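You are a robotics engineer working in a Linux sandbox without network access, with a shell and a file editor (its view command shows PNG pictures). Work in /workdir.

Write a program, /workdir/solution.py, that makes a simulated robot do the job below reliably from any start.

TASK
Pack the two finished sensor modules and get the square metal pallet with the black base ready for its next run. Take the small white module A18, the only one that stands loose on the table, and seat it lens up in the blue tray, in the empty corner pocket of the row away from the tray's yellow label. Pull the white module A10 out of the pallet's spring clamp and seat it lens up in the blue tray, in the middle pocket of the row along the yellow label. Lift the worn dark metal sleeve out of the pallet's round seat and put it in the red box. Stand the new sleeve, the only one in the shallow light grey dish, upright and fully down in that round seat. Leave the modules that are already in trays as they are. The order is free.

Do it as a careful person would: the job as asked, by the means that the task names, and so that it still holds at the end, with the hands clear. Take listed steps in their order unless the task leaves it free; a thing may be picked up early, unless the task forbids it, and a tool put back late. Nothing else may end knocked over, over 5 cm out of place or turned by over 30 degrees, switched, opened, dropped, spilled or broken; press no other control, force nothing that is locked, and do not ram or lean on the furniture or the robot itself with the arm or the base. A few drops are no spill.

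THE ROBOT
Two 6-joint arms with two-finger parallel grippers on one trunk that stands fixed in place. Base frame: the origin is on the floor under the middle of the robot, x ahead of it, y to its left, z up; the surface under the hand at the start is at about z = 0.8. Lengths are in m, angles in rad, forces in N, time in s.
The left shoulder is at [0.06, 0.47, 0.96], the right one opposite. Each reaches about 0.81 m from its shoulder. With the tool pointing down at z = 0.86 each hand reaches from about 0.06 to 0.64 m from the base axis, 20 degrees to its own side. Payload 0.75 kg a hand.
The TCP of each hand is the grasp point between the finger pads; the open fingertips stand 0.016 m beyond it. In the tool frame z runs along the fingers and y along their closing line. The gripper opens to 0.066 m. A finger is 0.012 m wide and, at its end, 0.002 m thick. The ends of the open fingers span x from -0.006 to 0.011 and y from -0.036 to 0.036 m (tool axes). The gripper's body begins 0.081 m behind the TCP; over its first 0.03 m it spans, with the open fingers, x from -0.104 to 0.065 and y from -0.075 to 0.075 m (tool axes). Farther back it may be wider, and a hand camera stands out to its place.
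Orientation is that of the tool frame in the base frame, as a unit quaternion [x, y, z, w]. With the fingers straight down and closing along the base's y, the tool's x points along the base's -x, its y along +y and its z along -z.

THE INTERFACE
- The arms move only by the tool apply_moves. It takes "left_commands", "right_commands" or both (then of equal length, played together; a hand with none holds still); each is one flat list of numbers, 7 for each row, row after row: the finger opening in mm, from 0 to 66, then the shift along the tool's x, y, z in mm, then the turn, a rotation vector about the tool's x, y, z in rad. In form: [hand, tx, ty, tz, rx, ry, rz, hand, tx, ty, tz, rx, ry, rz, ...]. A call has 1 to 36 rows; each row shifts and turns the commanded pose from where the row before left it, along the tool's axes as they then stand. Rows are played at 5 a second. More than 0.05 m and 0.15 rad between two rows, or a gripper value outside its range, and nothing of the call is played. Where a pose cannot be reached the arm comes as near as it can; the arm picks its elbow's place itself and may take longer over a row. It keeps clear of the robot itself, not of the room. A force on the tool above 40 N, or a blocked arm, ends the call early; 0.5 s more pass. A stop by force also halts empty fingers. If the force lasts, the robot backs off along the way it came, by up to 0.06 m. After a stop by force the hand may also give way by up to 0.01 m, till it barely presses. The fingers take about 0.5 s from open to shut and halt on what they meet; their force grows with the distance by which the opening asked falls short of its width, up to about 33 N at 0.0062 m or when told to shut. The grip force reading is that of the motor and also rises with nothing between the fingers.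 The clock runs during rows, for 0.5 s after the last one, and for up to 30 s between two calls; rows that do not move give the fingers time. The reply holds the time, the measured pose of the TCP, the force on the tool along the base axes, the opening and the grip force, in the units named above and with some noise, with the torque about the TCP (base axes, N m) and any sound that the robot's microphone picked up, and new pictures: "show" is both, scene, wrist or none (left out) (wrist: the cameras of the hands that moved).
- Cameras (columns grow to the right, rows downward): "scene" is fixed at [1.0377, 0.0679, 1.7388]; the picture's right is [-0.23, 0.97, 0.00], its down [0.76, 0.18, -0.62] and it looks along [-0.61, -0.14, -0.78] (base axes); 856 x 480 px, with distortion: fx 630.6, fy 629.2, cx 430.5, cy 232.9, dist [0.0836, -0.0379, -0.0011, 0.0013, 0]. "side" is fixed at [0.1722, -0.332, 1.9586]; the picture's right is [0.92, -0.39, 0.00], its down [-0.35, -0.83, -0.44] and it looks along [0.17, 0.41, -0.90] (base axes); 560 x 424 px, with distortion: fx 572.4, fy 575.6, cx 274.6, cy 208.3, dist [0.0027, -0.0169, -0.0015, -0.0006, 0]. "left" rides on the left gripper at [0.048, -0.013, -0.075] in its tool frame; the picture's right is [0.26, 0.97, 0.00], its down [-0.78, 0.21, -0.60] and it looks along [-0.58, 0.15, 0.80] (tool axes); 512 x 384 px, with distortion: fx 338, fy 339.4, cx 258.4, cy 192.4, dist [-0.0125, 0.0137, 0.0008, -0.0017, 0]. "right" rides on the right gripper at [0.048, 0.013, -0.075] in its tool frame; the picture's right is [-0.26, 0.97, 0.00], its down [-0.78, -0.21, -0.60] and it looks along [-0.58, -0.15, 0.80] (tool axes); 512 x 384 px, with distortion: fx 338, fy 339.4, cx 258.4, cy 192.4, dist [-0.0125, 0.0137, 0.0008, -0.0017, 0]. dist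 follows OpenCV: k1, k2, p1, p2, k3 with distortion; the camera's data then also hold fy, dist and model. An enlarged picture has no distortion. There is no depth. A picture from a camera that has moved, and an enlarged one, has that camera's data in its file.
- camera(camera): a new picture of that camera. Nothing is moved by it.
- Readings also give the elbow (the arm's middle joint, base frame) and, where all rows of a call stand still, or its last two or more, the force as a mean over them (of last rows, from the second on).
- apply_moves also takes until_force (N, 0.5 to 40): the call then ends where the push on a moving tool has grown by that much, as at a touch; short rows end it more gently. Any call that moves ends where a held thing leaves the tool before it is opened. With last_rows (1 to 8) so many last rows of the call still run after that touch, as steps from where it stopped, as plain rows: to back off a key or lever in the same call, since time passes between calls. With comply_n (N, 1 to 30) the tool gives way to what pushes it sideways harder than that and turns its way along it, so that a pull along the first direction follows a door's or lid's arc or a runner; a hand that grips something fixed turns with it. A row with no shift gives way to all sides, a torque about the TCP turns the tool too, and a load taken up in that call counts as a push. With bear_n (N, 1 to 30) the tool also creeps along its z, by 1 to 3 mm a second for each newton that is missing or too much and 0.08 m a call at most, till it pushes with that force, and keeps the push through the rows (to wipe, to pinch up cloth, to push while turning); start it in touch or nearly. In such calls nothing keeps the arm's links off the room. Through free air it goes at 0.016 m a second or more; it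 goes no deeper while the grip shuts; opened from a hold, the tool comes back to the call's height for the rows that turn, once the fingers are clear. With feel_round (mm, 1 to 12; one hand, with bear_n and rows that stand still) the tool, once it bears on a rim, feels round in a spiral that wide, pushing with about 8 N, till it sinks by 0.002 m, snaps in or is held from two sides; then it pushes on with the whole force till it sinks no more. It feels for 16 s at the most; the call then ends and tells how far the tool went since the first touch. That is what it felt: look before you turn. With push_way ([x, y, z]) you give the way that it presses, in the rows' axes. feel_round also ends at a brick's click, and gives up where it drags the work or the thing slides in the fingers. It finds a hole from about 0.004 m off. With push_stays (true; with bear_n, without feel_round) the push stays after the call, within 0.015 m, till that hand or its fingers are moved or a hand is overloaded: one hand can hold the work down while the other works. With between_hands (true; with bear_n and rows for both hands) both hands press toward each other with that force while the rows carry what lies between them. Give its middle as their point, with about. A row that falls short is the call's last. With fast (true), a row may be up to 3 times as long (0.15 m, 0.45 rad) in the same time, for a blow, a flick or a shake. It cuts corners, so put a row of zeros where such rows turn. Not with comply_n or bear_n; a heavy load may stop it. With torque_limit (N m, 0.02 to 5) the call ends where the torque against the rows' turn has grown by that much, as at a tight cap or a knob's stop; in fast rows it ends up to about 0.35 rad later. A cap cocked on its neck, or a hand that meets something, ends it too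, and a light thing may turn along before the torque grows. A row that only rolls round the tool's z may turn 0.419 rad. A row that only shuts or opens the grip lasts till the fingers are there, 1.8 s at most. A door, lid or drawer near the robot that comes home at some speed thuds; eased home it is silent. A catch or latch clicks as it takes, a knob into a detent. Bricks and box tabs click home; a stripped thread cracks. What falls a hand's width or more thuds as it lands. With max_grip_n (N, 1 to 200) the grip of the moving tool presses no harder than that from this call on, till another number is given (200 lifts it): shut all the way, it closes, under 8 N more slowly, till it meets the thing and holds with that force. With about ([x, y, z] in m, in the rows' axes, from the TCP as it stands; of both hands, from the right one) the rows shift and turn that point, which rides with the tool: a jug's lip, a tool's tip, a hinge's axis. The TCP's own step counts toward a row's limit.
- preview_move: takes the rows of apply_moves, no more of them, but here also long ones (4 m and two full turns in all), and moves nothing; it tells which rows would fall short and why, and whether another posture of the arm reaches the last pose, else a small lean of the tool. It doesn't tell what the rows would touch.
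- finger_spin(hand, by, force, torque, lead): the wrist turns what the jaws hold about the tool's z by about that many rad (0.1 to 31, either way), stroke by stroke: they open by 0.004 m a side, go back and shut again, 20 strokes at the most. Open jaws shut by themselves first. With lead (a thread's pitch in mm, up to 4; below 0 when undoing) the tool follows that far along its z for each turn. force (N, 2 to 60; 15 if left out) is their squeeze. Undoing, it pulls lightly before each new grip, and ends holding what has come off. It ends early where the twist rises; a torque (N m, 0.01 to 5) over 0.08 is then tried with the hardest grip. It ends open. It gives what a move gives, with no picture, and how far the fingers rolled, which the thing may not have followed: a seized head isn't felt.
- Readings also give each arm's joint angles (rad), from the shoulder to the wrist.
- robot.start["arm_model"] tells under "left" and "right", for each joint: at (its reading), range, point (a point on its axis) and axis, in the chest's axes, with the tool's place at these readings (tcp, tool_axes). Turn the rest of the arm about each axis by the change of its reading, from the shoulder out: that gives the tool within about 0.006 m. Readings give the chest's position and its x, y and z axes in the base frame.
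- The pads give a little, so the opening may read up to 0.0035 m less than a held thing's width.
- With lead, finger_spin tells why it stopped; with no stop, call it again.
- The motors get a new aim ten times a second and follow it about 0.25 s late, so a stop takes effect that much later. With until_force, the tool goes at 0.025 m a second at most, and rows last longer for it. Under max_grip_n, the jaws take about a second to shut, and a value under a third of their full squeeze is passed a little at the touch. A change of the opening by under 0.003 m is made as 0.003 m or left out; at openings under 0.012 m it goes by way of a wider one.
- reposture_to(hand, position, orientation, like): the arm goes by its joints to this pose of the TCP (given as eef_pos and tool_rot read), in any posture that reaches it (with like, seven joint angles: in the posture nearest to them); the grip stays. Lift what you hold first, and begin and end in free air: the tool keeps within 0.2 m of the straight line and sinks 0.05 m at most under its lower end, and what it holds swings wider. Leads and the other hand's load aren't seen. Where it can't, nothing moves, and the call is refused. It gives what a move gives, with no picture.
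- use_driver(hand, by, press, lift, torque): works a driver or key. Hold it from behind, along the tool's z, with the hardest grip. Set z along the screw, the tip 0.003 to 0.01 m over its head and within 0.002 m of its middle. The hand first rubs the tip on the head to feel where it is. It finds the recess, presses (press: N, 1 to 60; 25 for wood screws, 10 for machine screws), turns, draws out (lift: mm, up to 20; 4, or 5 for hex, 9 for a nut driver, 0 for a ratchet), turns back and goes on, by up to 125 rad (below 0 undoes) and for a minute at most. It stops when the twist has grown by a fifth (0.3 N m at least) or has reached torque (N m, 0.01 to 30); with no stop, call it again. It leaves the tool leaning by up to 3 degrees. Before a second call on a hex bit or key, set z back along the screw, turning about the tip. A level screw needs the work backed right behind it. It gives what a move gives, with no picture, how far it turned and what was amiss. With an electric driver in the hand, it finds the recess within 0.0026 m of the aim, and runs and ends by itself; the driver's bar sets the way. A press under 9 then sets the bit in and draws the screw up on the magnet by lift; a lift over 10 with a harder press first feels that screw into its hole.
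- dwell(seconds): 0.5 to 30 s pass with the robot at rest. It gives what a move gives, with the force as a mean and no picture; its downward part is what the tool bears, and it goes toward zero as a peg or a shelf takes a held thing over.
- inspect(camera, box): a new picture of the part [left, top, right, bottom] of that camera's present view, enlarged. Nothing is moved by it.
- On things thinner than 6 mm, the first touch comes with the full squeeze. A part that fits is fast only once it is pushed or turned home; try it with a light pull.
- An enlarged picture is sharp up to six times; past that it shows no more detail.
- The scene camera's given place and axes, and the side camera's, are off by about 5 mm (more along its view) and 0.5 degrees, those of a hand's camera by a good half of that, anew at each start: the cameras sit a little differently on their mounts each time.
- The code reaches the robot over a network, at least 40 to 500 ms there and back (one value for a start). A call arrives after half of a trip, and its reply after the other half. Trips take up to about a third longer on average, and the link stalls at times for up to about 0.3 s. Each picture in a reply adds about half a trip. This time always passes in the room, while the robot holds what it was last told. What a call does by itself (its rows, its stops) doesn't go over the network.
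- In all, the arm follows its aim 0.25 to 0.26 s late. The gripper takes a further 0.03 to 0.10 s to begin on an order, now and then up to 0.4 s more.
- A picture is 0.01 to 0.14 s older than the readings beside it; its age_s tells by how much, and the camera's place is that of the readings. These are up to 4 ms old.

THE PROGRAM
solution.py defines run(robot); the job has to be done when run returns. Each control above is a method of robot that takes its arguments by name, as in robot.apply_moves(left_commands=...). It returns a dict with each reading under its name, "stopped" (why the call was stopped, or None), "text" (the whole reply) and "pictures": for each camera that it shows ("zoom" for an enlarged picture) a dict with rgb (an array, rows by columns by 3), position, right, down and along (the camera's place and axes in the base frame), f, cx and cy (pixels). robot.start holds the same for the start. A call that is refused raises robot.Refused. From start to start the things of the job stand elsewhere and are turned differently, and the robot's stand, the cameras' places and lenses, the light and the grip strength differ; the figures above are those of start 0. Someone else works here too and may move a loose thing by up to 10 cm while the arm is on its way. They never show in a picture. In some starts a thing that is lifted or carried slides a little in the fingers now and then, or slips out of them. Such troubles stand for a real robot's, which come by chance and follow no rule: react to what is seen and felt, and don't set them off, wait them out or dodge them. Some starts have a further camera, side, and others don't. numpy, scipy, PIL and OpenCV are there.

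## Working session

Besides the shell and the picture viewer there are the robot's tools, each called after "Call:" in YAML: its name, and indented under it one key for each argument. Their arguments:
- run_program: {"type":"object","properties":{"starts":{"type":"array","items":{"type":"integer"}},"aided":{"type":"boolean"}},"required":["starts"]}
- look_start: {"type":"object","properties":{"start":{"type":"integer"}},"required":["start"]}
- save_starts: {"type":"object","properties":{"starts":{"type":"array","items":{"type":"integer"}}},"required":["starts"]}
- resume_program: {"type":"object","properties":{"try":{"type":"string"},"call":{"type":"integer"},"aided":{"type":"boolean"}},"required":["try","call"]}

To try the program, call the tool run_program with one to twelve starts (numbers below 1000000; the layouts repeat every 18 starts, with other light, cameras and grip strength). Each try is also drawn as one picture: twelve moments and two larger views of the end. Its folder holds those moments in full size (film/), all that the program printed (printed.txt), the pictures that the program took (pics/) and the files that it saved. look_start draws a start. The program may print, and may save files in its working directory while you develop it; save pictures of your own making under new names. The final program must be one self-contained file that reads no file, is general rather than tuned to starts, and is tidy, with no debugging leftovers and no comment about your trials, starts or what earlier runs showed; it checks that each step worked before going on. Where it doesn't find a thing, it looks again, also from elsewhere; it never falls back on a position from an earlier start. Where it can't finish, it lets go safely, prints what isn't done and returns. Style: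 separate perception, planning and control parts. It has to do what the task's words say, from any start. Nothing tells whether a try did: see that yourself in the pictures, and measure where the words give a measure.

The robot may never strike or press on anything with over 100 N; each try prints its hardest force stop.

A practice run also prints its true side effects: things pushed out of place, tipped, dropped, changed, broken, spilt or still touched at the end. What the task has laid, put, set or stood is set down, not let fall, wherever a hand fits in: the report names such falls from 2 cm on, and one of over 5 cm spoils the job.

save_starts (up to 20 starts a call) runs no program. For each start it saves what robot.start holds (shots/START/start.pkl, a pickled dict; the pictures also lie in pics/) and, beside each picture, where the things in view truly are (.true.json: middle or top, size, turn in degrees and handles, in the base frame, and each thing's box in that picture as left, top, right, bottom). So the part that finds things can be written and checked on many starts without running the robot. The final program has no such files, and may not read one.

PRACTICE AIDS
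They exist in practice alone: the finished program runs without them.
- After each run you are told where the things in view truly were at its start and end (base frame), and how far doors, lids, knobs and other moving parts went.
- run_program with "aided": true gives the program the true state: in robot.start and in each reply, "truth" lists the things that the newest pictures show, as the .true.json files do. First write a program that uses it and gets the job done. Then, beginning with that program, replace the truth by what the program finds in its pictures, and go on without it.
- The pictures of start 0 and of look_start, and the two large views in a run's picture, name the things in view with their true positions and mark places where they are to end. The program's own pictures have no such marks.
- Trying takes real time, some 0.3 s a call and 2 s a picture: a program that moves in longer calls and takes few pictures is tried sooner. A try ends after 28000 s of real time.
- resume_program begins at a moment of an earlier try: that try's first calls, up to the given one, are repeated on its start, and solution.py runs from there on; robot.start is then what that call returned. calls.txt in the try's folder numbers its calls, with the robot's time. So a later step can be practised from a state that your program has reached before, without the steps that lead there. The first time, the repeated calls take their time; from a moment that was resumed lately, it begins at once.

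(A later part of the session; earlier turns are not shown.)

```bash
cd /workdir && cat src/p8_job.py
```

```text
# ======================================================================== the job

class Job:
    STEPS = {"worn": "the worn sleeve in the red box", "A10": "module A10 in its pocket",
             "A18": "module A18 in its pocket", "new": "the new sleeve in the round seat"}
    ATTEMPTS = 20
    LOOKOUTS = np.array(list(itertools.product((0.4, 0.6), (-0.3, -0.1, 0.1, 0.3), [TABLE])))

    def __init__(self, robot):
        self.world = World(robot.start)
        self.planner, self.scout = Planner(self.world), Scout(robot, self.world)
        self.arms = {side: Arm(robot, self.world, side) for side in SIDES}
        self.filled, self.done, self.setbacks = {}, set(), 0

    def rest_joints(self, side):
        inward = -25 * DEG if side == "left" else 25 * DEG
        return joints_for(side, standing(*SHOULDER[side][:2], inward, 0) @ standing(0.22, 0, inward, 1.1)
                          @ pose(rotation=POINTING_DOWN))

    def draw_back(self, side):
        start, rest = self.world.hands[side].joints, self.rest_joints(side)
        self.arms[side].travel([start, np.r_[start[0], rest[1:5], start[5]], rest], show=False)

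    def go(self, side, joints, show=True):
        return self.arms[side].travel(self.planner.route(side, joints), show)

    def park(self, side):
        if np.abs(self.world.hands[side].joints - self.rest_joints(side)).max() > 0.1:
            self.go(side, self.rest_joints(side), show=False)

    def vantages(self, points=()):
        """Views of the bench: from the cameras as they stand with the free hands parked, then from over the points."""
        world = self.world
        free = [side for side, hand in world.hands.items() if not hand.held]
        for side in free:
            self.park(side)
        for camera in (*world.given, *SIDES):
            yield self.scout.look(camera)
        for point in points:
            for side in sorted(SIDES, key=lambda side: (side not in free, np.linalg.norm(point - SHOULDER[side]))):
                try:
                    self.park(SIDES[side == "left"])
                    view = self.go(side, self.planner.viewpoint(side, point, 0.25))
                except Trouble:
                    continue
                yield view
                break

    def survey(self):
        """Maps the bench from afar."""
        world, scout = self.world, self.scout
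        for side in SIDES:
            self.draw_back(side)
        views = list(self.vantages())
        for view in views:
            if view.camera in SIDES:
                world.calibrate(view)
            scout.study(view)
            for name in HOSTS:
                if name not in world:
                    scout.find(view, name)
        scout.find_post(views)
        if "pallet" in world:
            self.load_pallet()
        for view in views:
            for name in ("new", "A18"):
                if name not in world:
                    scout.find(view, name)
            if "tray" in world and len(self.filled) < len(POCKETS):
                self.filled = {**scout.find_in_pockets(view), **self.filled}
        for view in views:
            world.aim(view)
            world.clutter.add(view, world.hulls())

    def load_pallet(self):
        for name, stance in (("A10", CLAMP), ("worn", SEAT)):
            self.world.enter(name, SMALL[name], self.world["pallet"] @ stance, resting(stance, 1.5 * MM, 2 * DEG), "pallet")

    def seek(self, name):
        """Looks for a thing that is not on the map, from one place after another."""
        world = self.world
        points = list(world.clutter.least_seen(self.LOOKOUTS))
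        if name in world.lost:
            points.insert(0, np.append(world[name][:2, 3], TABLE))
        for view in self.vantages(points):
            self.scout.study(view)
            if self.scout.find(view, name):
                return
        raise Impasse(f"{name} cannot be found")

    def require(self, *names):
        for name in names:
            if name not in self.world:
                self.seek(name)
                if name == "pallet" and "A10" not in self.world.hosts:
                    self.load_pallet()

    def empty_corner(self):
        """The corner pocket of the row away from the label that had no module in it."""
        views = self.vantages([self.world["tray"][:3, 3]])
        while not any(corner in self.filled for corner in ((1, -1), (1, 1))):
            view = next(views, None)
            if view is None:
                raise Impasse("the tray's corner pockets cannot be seen")
            self.filled = {**self.scout.find_in_pockets(view), **self.filled}
        return min(((1, -1), (1, 1)), key=lambda corner: self.filled.get(corner, 0.5))

    def check(self, view, name, share=0.0):
        """Learns from the hand's view, which has to show a thing if that share of it should be in sight."""
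        world = self.world
        if world.hosts[name]:
            self.check(view, world.hosts[name], share=0.3)
        world.unsettle(name, 0.25 * MM, 0.25 * MM / world.kinds[name].radius)
        if world.in_sight(view, name) < share:
            world.observe(view, name, least=World.CLEAR)
        elif not (world.observe(view, name) or world.observe_widely(view, name)):
            world.distrust(view.camera)
            raise Lost(name)

    def take_bearings(self, side, name, grasp):
        """Shows the hand's camera the large things near a thing, till the arm's error is known well there."""
        world = self.world
        nearest = sorted((other for other in HOSTS if other in world),
                         key=lambda other: np.linalg.norm(world[other][:3, 3] - world[name][:3, 3]))
        for other in nearest[:2]:
            if world.doubt(side, world.joints_for(side, world[name] @ grasp.pose), name) > 7 * MM:
                with contextlib.suppress(Trouble):
                    self.scout.study(self.go(side, self.planner.viewpoint(side, world[other][:3, 3], 0.25)))

    def check_held(self, view, in_touch=False):
        hand = self.world.hands[view.camera]
        if hand.opening < 4 * MM:
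            raise Lost(hand.held)
        self.world.observe_held(view, margin=0.12 if in_touch else 0.035)

    def check_carried(self, view, place, in_touch=False):
        self.check_held(view, in_touch)
        if place.host:
            self.check(view, place.host, share=0.3)
        else:
            self.scout.study(view)

    def steer(self, side, wanted, point, check, slop):
        """Moves the tool to a pose that the pictures keep correcting, till a point of it is near enough.

        Where a small correction does not overcome the joints' friction, the tool comes down anew.
        """
        world, run_up = self.world, []
        for attempt in range(7):
            check(self.arms[side].glide(*run_up, wanted()))
            miss = apply(world.tool(side), point) - apply(wanted(), point)
            if np.linalg.norm(miss / slop) < 1 + 0.25 * max(attempt - 1, 0):
                return miss
            run_up = [shifted(wanted(), 0.01 * EZ)] if miss[2] < -2 * MM or attempt % 3 == 2 else []
        raise Trouble(f"the {side} hand does not settle")

    def pick(self, name, grasp, lift=Planner.LIFT):
        world, side = self.world, grasp.side
        arm, hand = self.arms[side], world.hands[side]
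        self.planner.intend(side, world[name] @ grasp.pose)
        self.park(SIDES[side == "left"])
        arm.grip(grasp.width + Planner.SPREAD)
        if not world.hosts[name]:
            self.take_bearings(side, name, grasp)

        def wanted(back):
            return lambda: backed(world[name] @ grasp.pose, back)

        def check(view):
            self.check(view, name)

        view = self.go(side, self.planner.standoff(side, wanted(0.085)() @ pose(6 * MM * EX)))
        self.scout.study(view, but=world.hosts[name])
        self.check(view, name, share=0.5)
        self.steer(side, wanted(Planner.BACK), TIP, check, 3 * MM)
        self.steer(side, wanted(0.018), TIP, check, 2 * MM)
        self.steer(side, wanted(0), TIP, check, 1.4 * MM)
        view = arm.grip(0, show=True)
        if not 4 * MM < hand.opening < grasp.width + 2.5 * MM:
            raise Trouble(f"the fingers did not close on {name}")
        world.unsettle(name, *((2 * MM, 25 * DEG) if grasp.roughness else (1.2 * MM, 12 * DEG)))
        if not world.observe(view, name):
            raise Trouble(f"{name} does not sit between the fingers as planned")
        world.take_hold(view, name)
        self.check_held(arm.glide(shifted(world.tool(side), lift * EZ), pace=6 * MM, free=False))

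    def over(self, side, place, shift):
        """The tool's pose at which what it holds is off its place by this shift."""
        return shifted(place.pose(self.world), shift) @ inverse(self.world.hands[side].hold)

    def hover(self, side, place, shift, slop, in_touch=False):
        self.steer(side, lambda: self.over(side, place, shift), self.world.hands[side].hold[:3, 3],
                   lambda view: self.check_carried(view, place, in_touch), slop)

    def lower_into(self, side, place):
        """Lowers the held thing into its place; where it meets the rim instead, aims a little aside."""
        world, arm, hand = self.world, self.arms[side], self.world.hands[side]

        def offset():
            return world[hand.held][:3, 3] - place.pose(world)[:3, 3]

        aim = Aim(place.leeway, place.pose(world)[:3, 3] - apply(self.over(side, place, 0 * EZ), hand.mount[:3, 3]))
        for _ in range(4):
            lateral = aim.best()
            self.hover(side, place, (place.rim + 0.012) * EZ, 2.5 * MM)
            self.hover(side, place, lateral + (place.rim + 0.0025) * EZ, (0.45 * place.leeway,) * 2 + (2 * MM,), True)
            for depth in (0.5 * MM, 2.5 * MM):
                if offset()[2] > MM:
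                    view = arm.glide(self.over(side, place, lateral - depth * EZ), pace=3 * MM, free=False)
                    self.check_carried(view, place, in_touch=True)
            if offset()[2] < 2.2 * MM:
                return
            aim.failed(offset())
        raise Trouble(f"{hand.held} does not go down into its place")

    def lower_onto_table(self, side, place):
        """The bare table gives the hand no sight of its height, so the thing is lowered till it holds the hand back."""
        world, arm = self.world, self.arms[side]
        self.hover(side, place, 0.015 * EZ, 3 * MM)
        for height in np.arange(7, -22, -4) * MM:
            before, wanted = world.tool(side)[2, 3], self.over(side, place, height * EZ)
            arm.glide(wanted, pace=3 * MM, show=False, free=False)
            if world.tool(side)[2, 3] > max(wanted[2, 3] + 3.5 * MM, before - 1.5 * MM):
                self.check_held(arm.glide(world.tool(side), free=False), in_touch=True)
                world.touch(side, TABLE)
                return
        raise Trouble("the table cannot be felt")

    def put(self, side, place, straight=False):
        world, arm, hand = self.world, self.arms[side], self.world.hands[side]
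        name = hand.held
        self.planner.intend(side, self.over(side, place, 0 * EZ))
        if not straight:
            view = self.go(side, self.planner.standoff(side, self.over(side, place, (Planner.LIFT + 0.005) * EZ)))
            if place.host:
                self.scout.study(view, but=place.host)
            self.check_carried(view, place)
        if place.host:
            self.lower_into(side, place)
        else:
            self.lower_onto_table(side, place)
        world.let_go(arm.grip(hand.opening + 9 * MM, show=True), place.host, place.pose(world)[2, 3])
        self.check(arm.glide(backed(world.tool(side), Planner.BACK)), name)

    def recover(self):
        """Opens empty fingers and takes the hands up from the things."""
        world = self.world
        for side, hand in world.hands.items():
            arm, tool = self.arms[side], world.tool(side)
            if hand.held and hand.opening < 4 * MM:
                world.lose(hand.held)
            with contextlib.suppress(Trouble):
                if not hand.held and arm.opening == 0:
                    arm.grip(hand.opening + 9 * MM)
                if tool[2, 3] < TABLE + 0.1:
                    arm.glide(shifted(tool, 0.04 * EZ) if hand.held else backed(tool, 0.05), show=False)

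    def goal(self, name):
        self.require("pallet", *{"worn": ["box"], "new": ["dish"]}.get(name, ["tray"]))
        if name == "worn":
            return Tub("box")
        if name == "new":
            if self.world.hosts["worn"] == "pallet":
                raise Impasse("the round seat is not free")
            return Place("pallet", SEAT, 4.2 * MM, 1.3 * MM)
        return Place("tray", POCKETS[(-1, 0) if name == "A10" else self.empty_corner()], 4 * MM, 1.5 * MM)

    def haul(self, name):
        """Draws a module that stands out of reach of every grasp a little way along, just off the table."""
        world = self.world
        plan = SMALL[name] is MODULE and not world.holder(name) and not world.hosts[name] and self.planner.haul(name)
        if not plan:
            raise Impasse(f"there is no way to bring {name} to its place")
        pinch, end = plan
        self.pick(name, pinch, lift=0.01)
        T = end @ world.hands[pinch.side].hold
        self.put(pinch.side, Place(None, levelled(T)), straight=True)

    def advance(self, name, goal):
        """Takes a thing up, or puts it down at its goal or on the way there."""
        plan = self.planner.carriage(name, goal)
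        if plan is None:
            self.haul(name)
        elif self.world.holder(name):
            self.put(plan[0].side, plan[1])
        else:
            self.pick(name, plan[0])

    def attempt(self, step, *arguments):
        """Does a step, and makes ready for another if it goes wrong; whether there is any use in going on."""
        try:
            step(*arguments)
        except Trouble as trouble:
            print(trouble)
            self.setbacks += 1
            self.planner.failed()
            if isinstance(trouble, Lost):
                self.world.lose(trouble.name)
            self.recover()
            return not isinstance(trouble, Impasse)
        return True

    def work_on(self, name):
        goal = self.goal(name)
        self.require(*(other for other in HOSTS if other in self.world.lost), name)
        if not self.world.holder(name) and goal.holds(self.world, name):
            self.done.add(name)
        else:
            self.advance(name, goal)

    def set_down(self, side):
        self.put(side, self.planner.refuge(side))

    def reorient(self):
        """Forgets what was learned about the free arms, and checks the map against the view from afar."""
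        world = self.world
        view = next(self.vantages())
        for side, hand in world.hands.items():
            if not hand.held:
                world.forget(side)
        for name in ("tray", "box", "dish"):
            if name in world and self.scout.misses(view, name, share=0.4):
                world.lose(name)

    def achieve(self, name):
        """Works on a thing till it is at its goal; failing that, leaves it standing somewhere safe."""
        before = self.setbacks
        for _ in range(self.ATTEMPTS):
            if self.setbacks >= before + 3:
                self.attempt(self.reorient)
                before = self.setbacks
            if name in self.done or not self.attempt(self.work_on, name):
                break
        for side, hand in 3 * list(self.world.hands.items()):
            if hand.held:
                self.attempt(self.set_down, side)

    def review(self):
        """Looks once more, with the hands out of the way, whether the things are still where they were put."""
        view = next(self.vantages())
        self.scout.study(view)
        for name in sorted(self.done):
            if self.scout.misses(view, name, share=0.8):
                self.done.remove(name)
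                raise Lost(name)

    def run(self):
        self.attempt(self.survey)
        for _ in range(2):
            if len(self.done) < len(self.STEPS):
                for name in self.STEPS:
                    self.achieve(name)
                self.attempt(self.review)
        for side in SIDES:
            self.attempt(self.park, side)
        for name, step in self.STEPS.items():
            if name not in self.done:
                print("Not done:", step)


def run(robot):
    Job(robot).run()
```

```bash
cd /workdir && cat src/p7_control.py && cat dev/faults.py dev/hooks.py build.sh dev/sm.sh
```

```text
# ======================================================================== control

class Play:
    """Learns how far short of their commands the soft joints of an arm come to rest.

    A Kalman filter over: the error of the commanded pose as it is kept track of (6), the sag of each
    joint (6), its friction against the way it went (6), and how the shoulder's two grow with the reach.
    """

    def __init__(self, side):
        self.side = side
        self.state = np.r_[np.zeros(6), (0, -5, -1, 0, 0, 0), (1.5, 17, 6, 1.5, 2.5, 2), -20, 25] * 1e-3
        self.covariance = np.diag(np.r_[np.zeros(6), (1, 6, 4, 1.5, 3, 1.5), (0.7, 4, 2, 0.7, 1, 1), 25, 20] * 1e-3) ** 2

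    def lose_track(self, q, shift, turn):
        A = adjoint(forward(self.side, q))
        self.covariance[:6], self.covariance[:, :6] = 0, 0
        self.covariance[:6, :6] = A @ spread(shift, turn) @ A.T

    def _terms(self, q, ways):
        reach = np.linalg.norm((apply(forward(self.side, q), -HAND * EZ) - SHOULDER[self.side])[:2])
        return np.c_[np.eye(6), np.diag(ways), np.outer(np.eye(6)[1], (reach - 0.4) * np.array([1, ways[1]]))]

    def command_for(self, q, ways):
        return q + self._terms(q, ways) @ self.state[6:]

    def learn(self, q, miss, ways, travel):
        """Takes in how far the joints missed; gives the correction of the commanded pose."""
        drift = (0.15 + min(travel, 1)) * np.array([0.5, 2.5, 1.5, 0.5, 1, 0.5]) * 1e-3
        self.covariance += np.diag(np.r_[np.zeros(6), drift, drift, 0, 0] ** 2)
        to_joints = np.linalg.inv(jacobian(self.side, q))
        H = np.c_[-to_joints @ adjoint(inverse(forward(self.side, q))), self._terms(q, ways)]
        noise = to_joints @ spread(0.4 * MM, 0.003) @ to_joints.T
        moving = np.array([0.7, 2, 1.5, 1, 1, 1]) * 1e-3 * (1 + 3 * min(travel, 0.7))
        noise += np.diag(np.where(ways, moving, self.state[12:18] + 0.002) ** 2)
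        gain = self.covariance @ H.T @ np.linalg.inv(H @ self.covariance @ H.T + noise)
        self.covariance -= gain @ H @ self.covariance
        self.state += gain @ miss
        self.state[12:18] = np.maximum(self.state[12:18], 0)
        correction, self.state[:6] = twist(self.state[:6]), 0
        return correction


class Arm:
    """Drives one arm to wanted joint readings."""

    WIDEST, MOST_ROWS = 0.066, 36

    def __init__(self, robot, world, side):
        self.robot, self.world, self.side, self.hand = robot, world, side, world.hands[side]
        self.command, self.opening = self.hand.joints.copy(), self.WIDEST
        self.play = Play(side)
        self.play.lose_track(self.command, 8 * MM, 0.025)

    def _rows(self, commands):
        """Rows that lead through these joint commands, each with the command that it ends on."""
        rows, last = [], self.command
        for command in commands:
            whole = difference(forward(self.side, last), forward(self.side, command))
            count = 1 + int(max(np.linalg.norm(whole[:3]) / 0.045, np.linalg.norm(whole[3:]) / 0.135))
            stops = np.linspace(last, command, count + 1)
            poses = forward(self.side, stops)
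            for A, B, stop in zip(poses, poses[1:], stops[1:]):
                step = difference(A, B)
                rows.append(([self.opening / MM, *(step[:3] / MM), *step[3:]], stop))
            last = command
        return rows

    def _play(self, commands, show):
        rows = self._rows(commands)
        while rows:
            batch, rows = rows[:self.MOST_ROWS], rows[self.MOST_ROWS:]
            numbers = [float(number) for row, _ in batch for number in row]
            try:
                reply = self.robot.apply_moves(**{self.side + "_commands": numbers},
                                               show="wrist" if show and not rows else "none")
            except self.robot.Refused as refusal:
                raise Trouble(f"a move was refused ({refusal})") from refusal
            self.world.take_reading(reply)
            self.command = batch[-1][1]
            if reply["stopped"] or "out of reach" in reply["text"]:
                self.command = self.hand.joints.copy()
                self.play.lose_track(self.command, 5 * MM, 0.015)
                raise Trouble(f"the {self.side} arm did not get there ({reply['stopped'] or 'out of reach'})")
        return self.world.view(self.side, reply["pictures"][self.side]) if show else None

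    def follow(self, path, show=True, free=True):
        """Goes through the joint readings of the path, a row for each; gives the hand's view at the end."""
        start = last = self.hand.joints
        commands, ways = [], np.zeros(6)
        for q in path:
            moved = np.abs(q - last) > 0.0008
            ways, last = np.where(moved, np.sign(q - last), ways), np.where(moved, q, last)
            commands.append(self.play.command_for(last, ways))
        view = self._play(commands + commands[-1:] * 5 + [self.play.command_for(last, 0.3 * ways)], show)
        if free:
            correction = self.play.learn(last, last - self.hand.joints, ways, np.abs(last - start).max())
            self.command = joints_for(self.side, correction @ forward(self.side, self.command))
        return view

    def glide(self, *poses, pace=10 * MM, show=True, free=True):
        """Takes the tool along straight lines to where it truly is at these poses."""
        path = []
        for start, end in zip((self.world.tool(self.side),) + poses, poses):
            step = difference(start, end)
            count = 1 + int(max(np.linalg.norm(step[:3]) / pace, np.linalg.norm(step[3:]) / 0.06))
            shares = np.sin(np.arange(1, count + 1) / count * math.pi / 2)
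            path += [start @ twist(share * step) for share in shares] + [end] * 2 * (end is not poses[-1])
        path = self.world.joints_for(self.side, np.array(path))
        if not within_limits(path).all():
            raise Trouble(f"the {self.side} arm cannot reach that far")
        return self.follow(path, show, free)

    def travel(self, corners, show=True):
        """Goes by straight stretches of its joints, easing in and out of each."""
        path = []
        for a, b in zip(corners, corners[1:]):
            tips = forward(self.side, np.linspace(a, b, 6))[:, :3, 3]
            length = np.linalg.norm(np.diff(tips, axis=0), axis=1).sum()
            count = 2 + int(max(length / 0.025, np.linalg.norm(b - a) / 0.09))
            shares = np.arange(1, count + 1) / count
            path.extend(a + np.outer(shares - 0.1 * np.sin(2 * math.pi * shares), b - a))
        return self.follow(path, show)

    def grip(self, opening, show=False):
        self.opening = min(opening, self.WIDEST)
        return self._play([self.command] * 2, show)


class Scout:
    """Takes pictures, and finds the things in them."""

    AREA = (0.2, 0.78), (-0.5, 0.58)

    def __init__(self, robot, world):
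        self.robot, self.world = robot, world

    def look(self, camera):
        return self.world.view(camera, self.robot.camera(camera=camera)["pictures"][camera])

    def close_up(self, view, points):
        """An enlarged picture of the part of a view that holds the points; None if it does not hold them."""
        pixels, depth = view.project(points)
        middle = (pixels.min(axis=0) + pixels.max(axis=0)) / 2
        if depth.min() < 0.02 or not view.inside(middle, -10):
            return None
        size = view.size * np.clip(((np.ptp(pixels, axis=0) + 24) / view.size).max(), 1 / 6, 1)
        corner = np.clip(middle - size / 2, 0, view.size - size)
        reply = self.robot.inspect(camera=view.camera, box=[int(n) for n in (*corner, *(corner + size))])
        return self.world.view(view.camera, reply["pictures"]["zoom"])

    def study(self, view, but=None):
        """Learns from the large things that a view shows well."""
        world = self.world
        shares = {name: world.in_sight(view, name) for name in LARGE if name in world and name != but}
        for name in sorted(shares, key=shares.get, reverse=True):
            if shares[name] > 0.35:
                world.unsettle(name, 0.5 * MM, 0.3 * DEG)
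                world.observe(view, name, least=World.CLEAR)

    def misses(self, view, name, share):
        """Whether a close look does not show a thing, though that share of it should be in sight."""
        world = self.world
        close = self.close_up(view, apply(world[name], world.kinds[name].corners))
        world.unsettle(name, 0.5 * MM, 0.5 * DEG)
        return close is not None and world.in_sight(close, name) > share and not world.observe(close, name)

    def find_host(self, view, name):
        world, kind = self.world, HOSTS[name]
        area = [(at - 0.12, at + 0.12) for at in world[name][:2, 3]] if name in world.lost else self.AREA
        world.aim(view)
        for fit in search(view, kind, *area)[:4]:
            if fit.evidence < 0.1 or not has_colours(view, kind.shape, fit.pose):
                continue
            T = levelled(fit.pose)
            close = self.close_up(view, apply(T, kind.corners)) or view
            _, seen, _ = world.try_pose(close, kind, T, resting(T, 4 * MM, 4 * DEG))
            if seen.evidence > kind.proof:
                world.enter(name, kind, T, resting(T, 0.015, 5 * DEG))
                world.observe(close, name, least=0.1)
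                return True
        return False

    def find_post(self, views):
        """Much else has long plain edges too, so every view has a say on each guess at the post."""
        world, best = self.world, (0.2, None)
        for view in views:
            for guess in search(view, POST, *self.AREA)[:3]:
                for flip in (0, math.pi):
                    T = levelled(guess.pose) @ standing(0, 0, flip, 0)
                    fits = [world.try_pose(other, POST, T, resting(T, 4 * MM, 2 * DEG))[1] for other in views]
                    support = np.mean([fit.evidence for fit in fits])
                    if support > best[0]:
                        best = support, levelled(max(fits, key=lambda fit: fit.evidence).pose)
            if best[0] > 0.48:
                break
        if best[1] is not None:
            world.enter("post", POST, best[1], resting(best[1], 5 * MM, 2 * DEG))
            for view in views:
                world.observe(view, "post", least=World.CLEAR)

    def find_at(self, view, name, host, stance):
        """Looks whether a small thing stands at a given place, or lies askew there."""
        world, kind = self.world, SMALL[name]
        T = world[host] @ stance if host else stance
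        close = self.close_up(view, apply(T, 1.3 * kind.corners))
        if close is None or world.ground(T[:3, 3]) != host:
            return False
        ties = {host: adjoint(inverse(stance))} if host else {name: np.eye(6)}
        leeways = resting(T, 2 * MM, 5 * DEG), spread(3 * MM, 10 * DEG)
        standing_fit, askew = (world.try_pose(close, kind, T, leeway, ties)[1] for leeway in leeways)
        is_askew = askew.evidence - 0.12 > standing_fit.evidence
        if max(standing_fit.evidence, askew.evidence - 0.12) < world.proof(name, T):
            return False
        world.enter(name, kind, askew.pose if is_askew else T, leeways[is_askew], host)
        world.observe(close, name)
        return True

    def find_around(self, view, name, around, reach, host=None):
        """Looks closely for a small thing within reach of a point, on a host or on the table."""
        world, kind, level = self.world, SMALL[name], TABLE + FLOORS[host]
        spans = np.add.outer(around[:2], (-reach, reach))
        close = self.close_up(view, np.array(list(itertools.product(*(spans + (-0.02, 0.02)), (level, level + 0.03)))))
        if close is None:
            return False
        others = [world[other][:2, 3] for other in world.lying_about() if other not in LARGE]
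        found = [(fit, levelled(fit.pose @ inverse(stance), level) @ stance)
                 for stance in (kind.stances if name in world.lost else kind.stances[:1])
                 for fit in search(close, kind, *spans, stance=shifted(stance, FLOORS[host] * EZ), count=6)]
        for fit, T in sorted(found, key=lambda pair: -pair[0].evidence):
            if (fit.evidence > world.proof(name, T) and fit.share > 0.45 and world.ground(T[:3, 3]) == host
                    and all(np.linalg.norm(T[:2, 3] - other) > 0.012 for other in others)):
                world.enter(name, kind, T, resting(T, 0.01, 5 * DEG), host)
                world.observe(close, name)
                return True
        return False

    def find_loose(self, view, name):
        """Looks for a small thing at the dark spots on the open table, preferring those near where it was."""
        self.world.aim(view)
        spots, strengths = dark_spots(view, *self.AREA)
        if not len(spots):
            return False
        bare = bare_around(view, bare_table(view), spots)
        merits = np.minimum(strengths, 0.6) * bare ** 2
        if name in self.world.lost:
            merits /= 1 + (np.linalg.norm(spots - self.world[name][:2, 3], axis=1) / 0.12) ** 4
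        return any(bare[index] > 0.4 and self.find_around(view, name, spots[index], 0.018)
                   for index in np.argsort(-merits)[:7])

    def find(self, view, name):
        """Looks for a thing in a view: where it last stood, on the things near there, then on the open table."""
        world = self.world
        if name in HOSTS:
            return self.find_host(view, name)
        if name in world.rests and self.find_at(view, name, *world.rests[name]):
            return True
        hosts = ["dish"] if name == "new" else []
        if name in world.lost:
            hosts = [host for host in HOSTS if host in world
                     and np.linalg.norm((world[host] - world[name])[:2, 3]) < world.kinds[host].radius + 0.05]
        return (any(self.find_around(view, name, world[host][:3, 3], 0.7 * world.kinds[host].radius, host)
                    for host in hosts if host in world)
                or (name == "A18" or name in world.lost) and self.find_loose(view, name))

    def find_in_pockets(self, view):
        """Which of the tray's pockets the view shows filled (True) or empty (False)."""
        world, found = self.world, {}
        close = self.close_up(view, apply(world["tray"], TRAY.corners))
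        if close is None or not world.observe(close, "tray", least=0.25):
            return found
        for pocket, stance in POCKETS.items():
            world.aim(close, but=pocket)
            poses = [world["tray"] @ stance @ standing(0, 0, turn, 0) for turn in (0, math.pi)]
            fit = max((locate(close, MODULE.shape, Fit(T, resting(T, MM, 2 * DEG))) for T in poses),
                      key=lambda fit: fit.evidence)
            if fit.share > 0.5 and fit.count > 60:
                found[pocket] = fit.score > 0.25
                if found[pocket]:
                    T = min(poses, key=lambda T: np.linalg.norm(difference(T, fit.pose)))
                    world.enter(pocket, MODULE, T, resting(T, MM, 2 * DEG), "tray")
        return found


# ---------------------------------------------------------------- fault injection (dev only)
_DONE = set()


def _shove(w, host, dx, dy, dyaw):
    c = w[host][:3, 3]
    M = pose(c + (dx, dy, 0), rot(dyaw * DEG * EZ)) @ pose(-c)
    for n in [host] + w.guests(host):
        w.belief.values[n] = M @ w.belief.values[n]
    _log("FAULT shove", host)


@_wrap(Planner, "carriage")
def _(old, p, name, goal):
    w = p.world
    if "shove" in _FAULT:
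        host = goal.host if w.holder(name) else w.hosts[name]
        if host in ("tray", "box", "dish") and host not in _DONE:
            _DONE.add(host)
            a = np.random.default_rng(int(w.hands["left"].joints[0] * 1e6) % 1000).uniform(-1, 1)
            _shove(w, host, *{"tray": (0.06 * a, -0.05, 14 * a), "box": (-0.06 * a, 0.06, 25 * a), "dish": (-0.01, 0.07, 15 * a)}[host])
    return old(p, name, goal)


@_wrap(Arm, "travel")
def _(old, a, corners, show=True):
    name = a.hand.held
    if name and name in _FAULT and name not in _DONE:
        _DONE.add(name)
        share = np.random.default_rng(int(abs(a.hand.joints[0]) * 1e6) % 1000).uniform(0.05, 1)
        path = between(corners, 0.03)
        k = max(1, int(share * (len(path) - 1)))
        a.follow(list(path[1:k + 1]), show=False)
        _log("FAULT drop", name, "from", a.world[name][:3, 3] * 1000)
        a.grip(a.hand.opening + 0.01)
        a.grip(0, show=True)
        raise Trouble("the held thing left the tool")
    return old(a, corners, show)


@_wrap(Arm, "glide")
def _(old, a, *poses, **k):
    name = a.hand.held
    if name and "L" + name in _FAULT and "L" + name not in _DONE and k.get("pace") == 6 * MM:
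        _DONE.add("L" + name)
        share = np.random.default_rng(int(abs(a.hand.joints[0]) * 1e6) % 1000).uniform(0.3, 0.9)
        T = a.world.tool(a.side)
        old(a, T @ twist(share * difference(T, poses[0])), show=False, free=False)
        _log("FAULT drop", name, "from", a.world[name][:3, 3] * 1000)
        a.grip(a.hand.opening + 0.01)
        old(a, shifted(T, 0.06 * EZ), show=False, free=False)
        a.grip(0, show=True)
        raise Trouble("the held thing left the tool")
    return old(a, *poses, **k)


# ---------------------------------------------------------------- dev hooks
import pickle as _pk, traceback as _tb, time as _time, os as _os
np.set_printoptions(precision=1, suppress=True, linewidth=200)
_LOG, _REC, _N, _OBS, _STAT = [], [], [0], [], []
_DRAW = _os.environ.get("DRAW")


def _log(*a):
    _LOG.append(f"[{_N[0]}] " + " ".join(str(x) for x in a))


def _d(A, B):
    d = difference(A, B)
    return np.r_[d[:3] * 1000, d[3:] / DEG]


class _Robot:
    def __init__(s, r):
        s.r, s.start, s.Refused = r, r.start, r.Refused
        _REC.append(("start", {}, s._slim(r.start)))

    def _slim(s, rep):
        rep = dict(rep)
        rep["pictures"] = {k: dict(c, rgb=cv2.imencode(".png", np.asarray(c["rgb"]))[1]) if not _DRAW else None for k, c in rep.get("pictures", {}).items()}
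        return rep

    def __getattr__(s, name):
        def call(**kw):
            _N[0] += 1
            rep = getattr(s.r, name)(**kw)
            _REC.append((name, kw, s._slim(rep)))
            _watch(rep)
            extra = [l for l in rep["text"].split("\n") if l and not l.startswith(("time", "left", "right", "chest"))]
            if name == "apply_moves" and extra: _log("TEXT", extra)
            if name == "apply_moves":
                side = "left" if "left_commands" in kw else "right"
                _log("move", side[0], "t=%.0f" % rep["time"], "rows", len(kw[side + "_commands"]) // 7, "open %.1f" % (rep[side + "_opening"] * 1000), "F", np.array(rep[side + "_wrist_force"]))
            return rep
        return call


def _overlay(view, shape, T, tag):
    if not _DRAW: return
    im = cv2.resize(view.rgb[..., ::-1].copy(), None, fx=2, fy=2, interpolation=cv2.INTER_CUBIC)
    o = Outline(view, shape, T)
    if len(o):
        for p, k in zip(o.pixels, o.matches(1.0)[1]):
            cv2.circle(im, tuple(np.round(((p + .5) * 2 - .5) * 8).astype(int)), 8, (0, 255, 0) if k > 0.4 else (0, 0, 255), -1, cv2.LINE_AA, 3)
    cv2.imwrite(f"{_DRAW}/{_N[0]:03d}_{tag}.jpg", im)


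def _wrap(cls, name):
    def deco(f):
        old = getattr(cls, name)
        setattr(cls, name, lambda *a, **k: f(old, *a, **k))
    return deco


@_wrap(World, "observe")
def _(old, w, view, name, **k):
    rel = inverse(view.pose) @ w[name]
    seen = old(w, view, name, **k)
    fit = _FITS[-1]
    if fit.count and not isinstance(name, tuple):
        _OBS.append((_N[0], name, view.camera, view.pose.copy(), inverse(view.pose) @ w[name], fit.score if seen else -1, [s.planes.astype(np.float32) for s in view.screens]))
    if fit.count:
        _log("  obs", view.camera[:2], name, "sc %.2f n %d sh %.2f" % (fit.score, fit.count, fit.share), "sd %.1f chi %.0f" % _STAT[-1], "inn", _d(rel, inverse(view.pose) @ w[name]), "" if seen else "UNSEEN")
        _overlay(view, w.kinds[name].shape, w[name], str(name))
    return seen


@_wrap(World, "doubt")
def _(old, w, side, q, name):
    r = old(w, side, q, name)
    _log("  doubt", side, name, "%.1f" % (r * 1000))
    return r


@_wrap(World, "take_hold")
def _(old, w, view, name):
    old(w, view, name)
    h = w.hands[view.camera]
    _log("HOLD", name, "n", len(h.sight.rows), "mid", apply(h.hold, (0, 0, 0.01)) * 1000, "axis", h.hold[:3, 2] / DEG)
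    _overlay(view, h.sight, w[name], "hold")


@_wrap(World, "observe_held")
def _(old, w, view, margin):
    h = w.hands[view.camera]
    H = h.hold
    _FITS.clear()
    fit = old(w, view, margin)
    still, slid = _FITS[0], _FITS[-1]
    T = w.tool(h.side) @ H
    _log("  held", h.held, "still %.2f slid %.2f" % (still.evidence, slid.evidence), _d(T, slid.pose), "SLID" if h.hold is not H else "", _truth(h.held))
    _overlay(view, h.sight, w[h.held], "held")
    return fit


@_wrap(World, "let_go")
def _(old, w, view, *a):
    name = w.hands[view.camera].held
    T = w[name]
    old(w, view, *a)
    _log("  LETGO", name, "settled %.2f askew %.2f" % tuple(f.evidence for f in _FITS[-2:]), _d(T, _FITS[-2].pose), _d(T, _FITS[-1].pose), _truth(name))
    _overlay(view, w.hands[view.camera].sight, w[name], "letgo")


_FITS, _locate = [], locate


def locate(*a):
    _FITS[:] = _FITS[-3:] + [_locate(*a)]
    return _FITS[-1]


_IDX = {"A18": (0, 1), "A10": (2, 3), "worn": (4, 5), "new": (6, 7)}
_LAST = {}


def _truth(name):
    t = _REC[-1][2].get("truth")
    if not t or len(t) < 8 or t[7]["name"] != "round pallet seat": return ""
    a, b = (t[i] for i in _IDX[name])
    return "true %s tilt %s" % (np.round((np.array(a["centre"]) - b.get("top", b.get("centre"))) * 1000).astype(int), a["tilt"])


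def _watch(rep):
    t = rep.get("truth")
    if not t or len(t) < 8 or t[7]["name"] != "round pallet seat": return
    for i, n in enumerate(("A18", "pk18", "A10", "pk10", "worn", "box", "new", "seat")):
        p = np.array(t[i].get("centre", t[i].get("top")))
        held = any(rep.get(s + "_gripper_force", 0) > 5 and np.linalg.norm(p - rep[s + "_eef_pos"]) < 0.06 for s in SIDES)
        if "left_opening" not in rep: held = _LAST.get(n, (0, 0))[1]
        if n in _LAST and not held and np.linalg.norm(p - _LAST[n][0]) > 0.0025:
            _log("TRUTH", n, "was held" if _LAST[n][1] else "moved", np.round(_LAST[n][0] * 1000).astype(int), np.round(p * 1000).astype(int), "tilt", t[i].get("tilt"), "yaw", t[i]["yaw"])
        _LAST[n] = p, held


@_wrap(World, "try_pose")
def _(old, w, view, kind, T, cov, ties=None):
    r = old(w, view, kind, T, cov, ties)
    st = difference(r[0].pose, r[1].pose)
    _STAT[:] = [(1000 * math.sqrt(np.linalg.eigvalsh(r[0].covariance[:3, :3]).max()), st[:5] @ np.linalg.solve(r[0].covariance[:5, :5], st[:5]))]
    if ties is None: _log("  try", view.camera[:2], (T[:2, 3] * 1000), "sc %.2f n %d sh %.2f" % (r[1].score, r[1].count, r[1].share))
    return r


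@_wrap(World, "calibrate")
def _(old, w, view):
    m = w.hands[view.camera].mount
    fit = old(w, view)
    _log("  cal", view.camera, "%.2f" % fit.score, _d(m, w.hands[view.camera].mount))
    return fit


@_wrap(Arm, "follow")
def _(old, a, path, *x, **k):
    q0 = a.hand.joints.copy()
    r = old(a, path, *x, **k)
    _log("  bend %.2f dq" % (path[-1][2] - STRAIGHT_ELBOW), np.round((path[-1] - q0) * 1000).astype(int), "miss", (path[-1] - a.hand.joints) * 1000, "mm", (forward(a.side, a.hand.joints) - forward(a.side, path[-1]))[:3, 3] * 1000)
    return r


@_wrap(Planner, "carriage")
def _(old, p, name, goal):
    _pk.dump((p.world.belief.values, {s: (h.joints, h.opening, h.mount, h.held, h.hold) for s, h in p.world.hands.items()}, list(p.world.kinds), p.world.hosts, p.world.clutter.__dict__), open(f"{_DRAW or '.'}/plan{_N[0]:03d}.pkl", "wb"))
    r = old(p, name, goal)
    if r is None: return _log("PLAN", name, "none")
    g, pl = r
    _log("PLAN", name, g.side, "w %.0f tilt %.0f r %.1f" % (g.width * 1000, math.degrees(math.asin(g.pose[2, 0])), g.roughness), "to", pl.host, pl.pose(p.world)[:3, 3] * 1000, "yaw %.0f" % (yaw_of(pl.pose(p.world)) / DEG))
    return g, pl


@_wrap(Planner, "haul")
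def _(old, p, name):
    r = old(p, name)
    if r: _log("PLAN haul", r[0].side, "r %.1f tilt %.0f" % (r[0].roughness, math.degrees(math.asin(r[0].pose[2, 0]))), _d(p.world[name], r[1] @ inverse(r[0].pose)))
    return r


@_wrap(Job, "steer")
def _(old, j, *a, **k):
    n = _N[0]
    r = old(j, *a, **k)
    _log("STEER", _N[0] - n, "miss", r * 1000)
    return r


@_wrap(Job, "put")
def _(old, j, side, place, **k):
    name = j.world.hands[side].held
    r = old(j, side, place, **k)
    _log("PUT", name, _d(place.pose(j.world), j.world[name]), _truth(name), "play", j.arms[side].play.state[6:] * 1000, "err", j.world.belief[side][:6] / DEG, j.world.belief[side][6:] * 1000)
    return r


@_wrap(Job, "survey")
def _(old, j):
    old(j)
    _log("SURVEY", {n: (*np.round(j.world[n][:2, 3] * 1000).astype(int).tolist(), round(yaw_of(j.world[n]) / DEG)) for n in j.world.kinds}, j.filled)


_search = search


def search(view, kind, *a, **k):
    r = _search(view, kind, *a, **k)
    _log("  search", view.camera, "r%.0f" % (kind.radius * 1000), [("%.2f" % f.evidence, *np.round(f.pose[:2, 3] * 1000).astype(int).tolist()) for f in r[:3]])
    return r


_run, _print = run, print


def print(*a):
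    _log("PRINT", *a)
    _print(*a)


def run(robot):
    t0 = _time.process_time()
    try:
        _run(_Robot(robot))
    except BaseException:
        _log(_tb.format_exc())
        _print(_tb.format_exc()[-600:])
    finally:
        _log("cpu %.0f" % (_time.process_time() - t0))
        open(f"{_DRAW}/log.txt" if _DRAW else "log.txt", "w").write("\n".join(_LOG) + "\n")
        if not _DRAW: _pk.dump(_REC, open("rec.pkl", "wb"))
        _pk.dump(_OBS, open(f"{_DRAW}/obs.pkl" if _DRAW else "obs.pkl", "wb"))

#!/bin/sh
# ./build.sh -> final solution.py ; ./build.sh dev [faults] -> with logging hooks
cd /workdir
if [ "$1" = dev ]; then cat src/p*.py dev/hooks.py > solution.py; else cat src/p*.py > solution.py; fi
if [ -n "$2" ]; then echo "_FAULT = '$2'.split()" >> solution.py; cat dev/faults.py >> solution.py; fi
python3 -c "import ast;ast.parse(open('solution.py').read())"
#!/bin/sh
# dev/sm.sh RUN [pattern]: summary of all starts of a run
for d in /workdir/runs/$1_start*; do echo "== ${d##*/} $(tail -1 $d/log.txt)"; grep -E "${2:-TRUTH|SLID|PRINT|TEXT|Error|Trouble}" $d/log.txt | sed -E 's/ +/ /g; s/\[ /[/g; s/ \]/]/g; s/-0\.( |\])/0\1/g; s/\.( |\])/\1/g' | cut -c1-${3:-130} | uniq -f1 | head -${4:-14}; done
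```

```bash
cd /workdir && cat src/p3a_models.py
```

```text
class Kind:
    """A sort of thing: its look, its bulk and the turn after which it looks about the same.

    `proof` is the evidence that a close look must give before it counts as found.
    `stances` are its poses on level ground: upright first, then as it may lie after a fall.
    """

    def __init__(self, shape, hull, period=2 * math.pi, proof=0.25):
        self.shape, self.hull, self.period, self.proof = shape, hull, period, proof
        self.sought, self.stances = self, [np.eye(4)]
        self.corners = np.vstack([solid.corners for solid in hull])
        self.middle = (self.corners.min(axis=0) + self.corners.max(axis=0)) / 2
        self.radius = np.linalg.norm(self.corners[:, :2], axis=1).max()


# Where the lens stands on a module (mm), and the direction from it to the flex cable.
LENS, FLEX = 3.56, 12 * DEG


def module_kind():
    """The origin is in the middle of the foot, and x points to the end with the lens."""
    s, lens = Shape(1.0), LENS
    s.solids += [Solid.box((-17, 17), (-11, 11), (0, 3.2)), Solid.box((-15.8, 15.8), (-9.6, 9.6), (3.2, 10.5)),
                 Solid.round(lens, 0, 8.2, (11, 14.5), 7.4), Solid.round(lens, 0, 7.2, (14.5, 16.5)),
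                 Solid.box((7.5, 13.5), (0.5, 5), (13, 25)), Solid.box((12.7, 16), (-1, 7), (11, 12.4)),
                 Solid.box((-15.3, -5.5), (-9, -0.6), (11, 11.9))]
    s.detail = 2.5
    s.rectangle((-17, 17), (-10.8, 10.8), 0.35, GREEN, below=True, sides="xXY")
    s.rectangle((-17, 17), (-10.8, 10.8), 0.25, ANY, below=True, sides="y")
    s.rectangle((-16.3, 16.3), (-10.9, 10.9), 3.3, -DEEP_GREEN, trim=2, below=True, sides="xX")
    s.detail = 100
    s.corners(16.2, 10, (4, 10.5))
    s.rectangle((-16.45, 16.45), (-10.2, 10.2), 11.0, BRIGHT, trim=2, sides="xyY", only=FAR)
    s.rectangle((-16.15, 16.15), (-9.9, 9.9), 10.9, BRIGHT, trim=2, sides="xyY", only=NEAR)
    s.rectangle((-15.33, -5.51), (-9.05, -0.59), 12.13, DEEP_GREEN)
    s.rectangle((12.5, 16.4), (-1.16, 7.08), 12.67, DARK, sides="XyY")
    s.circle(lens, 0, 12.44, 7.86, DARK, NEAR)
    s.circle(lens, 0, 15.49, 7.86, DARK, FAR)
    s.circle(lens, 0, 16.93, 7.38, DARK, NEAR)
    s.barrel(lens, 0, 4.82, (19, 26), DARK)
    s.circle(lens, 0, 25.79, 5.11, ANY, FAR)
    s.circle(lens, 0, 27, 3.83, DARK)
    return Kind(s, [Solid.box((-17, 17), (-11, 11), (0, 12)), Solid.round(lens, 0, 8, (12, 27), 5.5)])


def sleeve_kind(bore):
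    """The far side of the mouth may glint, so its edge can be either darker or brighter."""
    s = Shape(1.0)
    s.barrel(0, 0, 7.3, (1.5, 21.5))
    s.circle(0, 0, 0.2, 7.3, ANY, NEAR)
    s.circle(0, 0, 23.0, bore, DARK, NEAR)
    s.circle(0, 0, 23.0, bore, DARK if bore < 6 else ANY, FAR)
    if bore < 6:
        s.circle(0, 0, 23.2, 7.3, ANY, FAR)
    kind = Kind(s, [Solid.round(0, 0, 7.4, (0, 23.2))], period=0, proof=0.35)
    kind.stances.append(pose(np.array([-11.6, 0, 7.3]) * MM, rot(90 * DEG * EY)))
    return kind


def tray_kind():
    """The yellow label lies on the side of -x."""
    s = Shape(2.5)
    s.solids.append(Solid.box((-59.5, 59.5), (-84.5, 84.5), (0, 4)))
    s.rectangle((-59.8, 59.8), (-81, 81), 4.44, BLUE, sides="xX", only=FAR)
    s.rectangle((-59.8, 59.8), (-84.9, 84.9), 1.5, BLUE, below=True)
    s.rectangle((-57, -48.8), (-23.1, 23.1), 5.75, YELLOW)
    s.paint((-40, 50), (-70, 70), 5, (-1, 0, 1))
    s.paint((-55, -51), (-21, 21), 5.75, (0.5, 0.5, -1))
    hull = [Solid.box((-60, 60), (-85, 85), (0, 5)), Solid.box((-42, 42), (-75, 75), (5, 9))]
    for sign in (1, -1):
        hull.append(Solid.box((-59.8, 59.8), (sign * 82.1, sign * 84.9), (5, 14)))
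        s.solids.append(hull[-1])
        s.line((-59.8, sign * 84.9, 14), (59.8, sign * 84.9, 14), sign * EY, BLUE, 2, FAR)
    s.detail = 2.3
    for sign in (1, -1):
        s.line((-59.8, sign * 82.1, 14), (59.8, sign * 82.1, 14), -sign * EY, BRIGHT, 2, NEAR)
    for x, y, sign in itertools.product((-27, 27), (-54, 0, 54), (1, -1)):
        for xs, ys, long_sides in ((sorted((x + sign * 12.73, x + sign * 14.9)), (y - 11.7, y + 11.7), "xX"),
                                   ((x - 8.5, x + 8.5), sorted((y + sign * 18.52, y + sign * 21.03)), "yY")):
            s.solids.append(Solid.box(xs, ys, (5, 8)))
            s.rectangle(xs, ys, 9.0, BRIGHT, only=FAR)
            s.rectangle(xs, ys, 8.8, BRIGHT, only=NEAR)
            s.rectangle(xs, ys, 4.9, DARK, below=True, sides=long_sides)
    return Kind(s, hull, proof=0.16)


def pallet_kind():
    """The spring clamp lies on the side of -x."""
    s = Shape(2.5)
    s.solids += [Solid.box((-80, 80), (-80, 80), (18, 44)), Solid.box((-79, 77), (-78, 78), (44, 47)),
                 Solid.box((-50, -19), (-43, 38), (47, 58)), Solid.round(21, 12, 11.2, (47, 47.5))]
    s.rectangle((-79.6, 77.3), (-78.1, 78.1), 47)
    for x, y, z, radius in ((59.8, 58.1, 47, 5.44), (12.8, -60.1, 47, 5.44), (32.5, -60.1, 47, 2.3),
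                            (-36.2, -55.1, 69, 4), (-36.2, 53.2, 62, 4), (21, 12, 51.2, 8.6)):
        s.circle(x, y, z, radius, DARK)
    s.circle(21, 12, 51.2, 11.45)
    s.circle(21, 12, 47, 11.45, ANY, NEAR)
    first = len(s.solids)
    s.block((-13.3, 31.7), (-52.9, -44), (48, 54.3), foot=None, upright=False)
    s.block((-54.1, -16.4), (-64.9, -43.6), (47, 69))
    s.block((-18.7, -11.3), (-43.6, 38.2), (47, 68.1))
    s.block((-54.1, -50.8), (-43.6, 38.2), (47, 68.1), upright=False)
    s.block((-54.1, -20.4), (38.2, 76.1), (47, 62))
    s.block((-16.1, 11.5), (52.3, 74.1), (47, 65.5), top=None, foot=BRIGHT, upright=False, trim=2)
    s.rectangle((-16.1, -5), (52.3, 74.1), 65.5, BRIGHT, 2)
    s.rectangle((0.4, 11.5), (52.3, 74.1), 65.5, BRIGHT, 2)
    return Kind(s, [Solid.box((-80, 80), (-80, 80), (0, 47)), Solid.box((-54, -12), (-44, 38), (47, 62.3)),
                    Solid.box((-54, -46), (44, 76), (47, 72)), Solid.round(21, 12, 11.5, (47, 51.2))] + s.solids[first:], proof=0.33)


def tub_kind(x, y, height, wall, floor, tone):
    s = Shape(2.5)
    for sign in (1, -1):
        s.solids += [Solid.box((sign * (x - 2), sign * (x - 0.7)), (0.7 - y, y - 0.7), (0, height - 1)),
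                     Solid.box((0.7 - x, x - 0.7), (sign * (y - 2), sign * (y - 0.7)), (0, height - 1))]
    s.rectangle((-x, x), (-y, y), height, tone, 6, only=FAR)
    if tone is BRIGHT:
        s.rectangle((-x, x), (-y, y), height + 0.5, tone, 6, only=NEAR)
    else:
        s.rectangle((-x, x), (-y, y), 0.4, tone, 6, below=True)
        s.paint((-30, 30), (-40, 40), height / 2, (1, -1, 0))
    s.detail = wall
    s.rectangle((wall - x, x - wall), (wall - y, y - wall), height + 0.2, DARK, 4)
    hull = [Solid.box((-x, x), (-y, y), (0, floor))]
    for sign in (1, -1):
        hull += [Solid.box((sign * (x - 3), sign * x), (-y, y), (0, height)),
                 Solid.box((-x, x), (sign * (y - 3), sign * y), (0, height))]
    return Kind(s, hull, math.pi, proof=0.16)


def dish_kind():
    """From afar its thin rim shows as a bright line, which is wider than the rim itself."""
    kind, line = tub_kind(55, 40, 16, 2.7, 4, BRIGHT), Shape(2.5)
    for grown, tone in ((1.5, BRIGHT), (-4.2, DARK)):
        line.rectangle((-55 - grown, 55 + grown), (-40 - grown, 40 + grown), 16, tone, 6)
    kind.sought, kind.proof = Kind(line, kind.hull, kind.period), 0.48
    return kind


def post_foot(height):
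    s = Shape(4)
    s.solids.append(Solid.box((-19, 19), (-19, 19), (0, 620)))
    for face in (EX, -EX, EY, -EY):
        side = np.cross(EZ, face)
        s.line(20 * (face + side) + 8 * EZ, 20 * (face + side) + height * EZ)
        for sign in (1, -1):
            foot = 20 * face + sign * 4.2 * side
            s.line(foot + 10 * EZ, foot + height * EZ, sign * side, DARK)
    s.spacing = 1.5
    s.rectangle((-20.4, 20.4), (-50.8, 50.8), 4, BRIGHT, sides="yY")
    for sign in (1, -1):
        s.rectangle((-20.4, 20.4), sorted((sign * 20, sign * 50.8)), 4, BRIGHT, sides="xX")
    return s


def post_kind():
    """The tall post on the bench, with its terminal box on the side of +x."""
    s = post_foot(160)
    s.spacing = 4
    s.block((20.3, 121.9), (-26.4, 16.8), (205, 325), trim=6)
    kind = Kind(s, [Solid.box((-20, 20), (-20, 20), (0, 640)), Solid.box((20, 125), (-50, 20), (185, 345)),
                    Solid.box((20, 80), (-55, 10), (0, 640)), Solid.box((-20, 20), (-50, 50), (0, 4)),
                    Solid.box((-10, 4), (-43, 43), (0, 11))])
    kind.sought = Kind(post_foot(40), [Solid.box((-20, 20), (-50, 50), (0, 20))], math.pi)
    return kind


MODULE, TRAY, PALLET, POST = module_kind(), tray_kind(), pallet_kind(), post_kind()
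NEW_SLEEVE, WORN_SLEEVE = sleeve_kind(5.5), sleeve_kind(6.05)
DISH, BOX = dish_kind(), tub_kind(40, 55.5, 33.7, 2, 3, RED)
HOSTS = {"pallet": PALLET, "tray": TRAY, "box": BOX, "dish": DISH}
LARGE = {**HOSTS, "post": POST}
SMALL = {"worn": WORN_SLEEVE, "A10": MODULE, "A18": MODULE, "new": NEW_SLEEVE}

# Places on the things, each in the frame of its thing.
POCKETS = {(row, place): standing(row * 27 * MM, place * 54 * MM, -90 * DEG, 5 * MM)
           for row in (-1, 1) for place in (-1, 0, 1)}
CLAMP = standing(-29.9 * MM, -3.9 * MM, -90 * DEG, 58.8 * MM)
SEAT, PALLET_TOP = standing(21 * MM, 12 * MM, 0, 47 * MM), standing(55 * MM, -28 * MM, 0, 47 * MM)
FLOORS = {"dish": 4.2 * MM, "box": 3 * MM, "tray": 5 * MM, "pallet": 47 * MM, None: 0.0}

# The gripper, in the tool's frame. TIP lies between the fingertips.
TIP = np.array([2.5, 0, 15.5]) * MM


def finger_solids(opening):
    solids = []
    for sign in (1, -1):
        tip = [(x, y, 15.5) for x in (-2.4, 7.5) for y in (0, 1.8)]
        knee = [(x, y, -41) for x in (-22, 19) for y in (5.5, 26)]
        root = list(itertools.product((-27, 30), (4, 26), (-44, -82)))
        for corners in (tip + knee, knee + root):
            solids.append(Solid((np.array(corners) * MM + opening / 2 * EY) * (1, sign, 1)))
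    return solids


def finger_shape(opening):
    """The outlines of the fingers as the hand's camera sees them."""
    s = Shape(1.2)
    for sign in (1, -1):
        inner, outer, back, edge, shoulder = (
            (np.array(point) + (opening / MM / 2 - 0.08) * EY) * (1, sign, 1)
            for point in ((-2.18, 0, 15.16), (7.31, 0, 15.16), (-12.9, 3.02, -14), (7.31, 3.04, 15.16),
                          (13.18, 15.82, -14)))
        s.line(inner, outer, -sign * EY, DARK, 1)
        s.line(inner, back, (-1, -sign, 0), DARK, 1)
        s.line(edge, shoulder, (1, sign, 1), DARK, 1)
    return s


def palm_solids(side):
    """The rail, the wrist, the block on its bracket and the small camera."""
    camera_y = -13 if side == "left" else 13
    rail = [(x, y, z) for z in (-81, -103) for sign in (1, -1)
            for x, y in ((-24, sign * 75), (22, sign * 75), (-34, sign * 20), (28, sign * 20))]
    block = [(x, y, z) for y in (-23, 23) for x, z in ((-104, -96), (-64, -113), (-74, -141), (-115, -123))]
    return [Solid(np.array(rail) * MM), Solid(np.array(block) * MM),
            Solid.box((-70, 24), (-20, 20), (-115, -138)), Solid.round(0, 0, 34, (-103, -215)),
            Solid.box((42, 63), (camera_y - 10, camera_y + 10), (-74, -94))]


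PLATFORM = Solid.box((-200, 172), (-610, 610), (780, 836))
```

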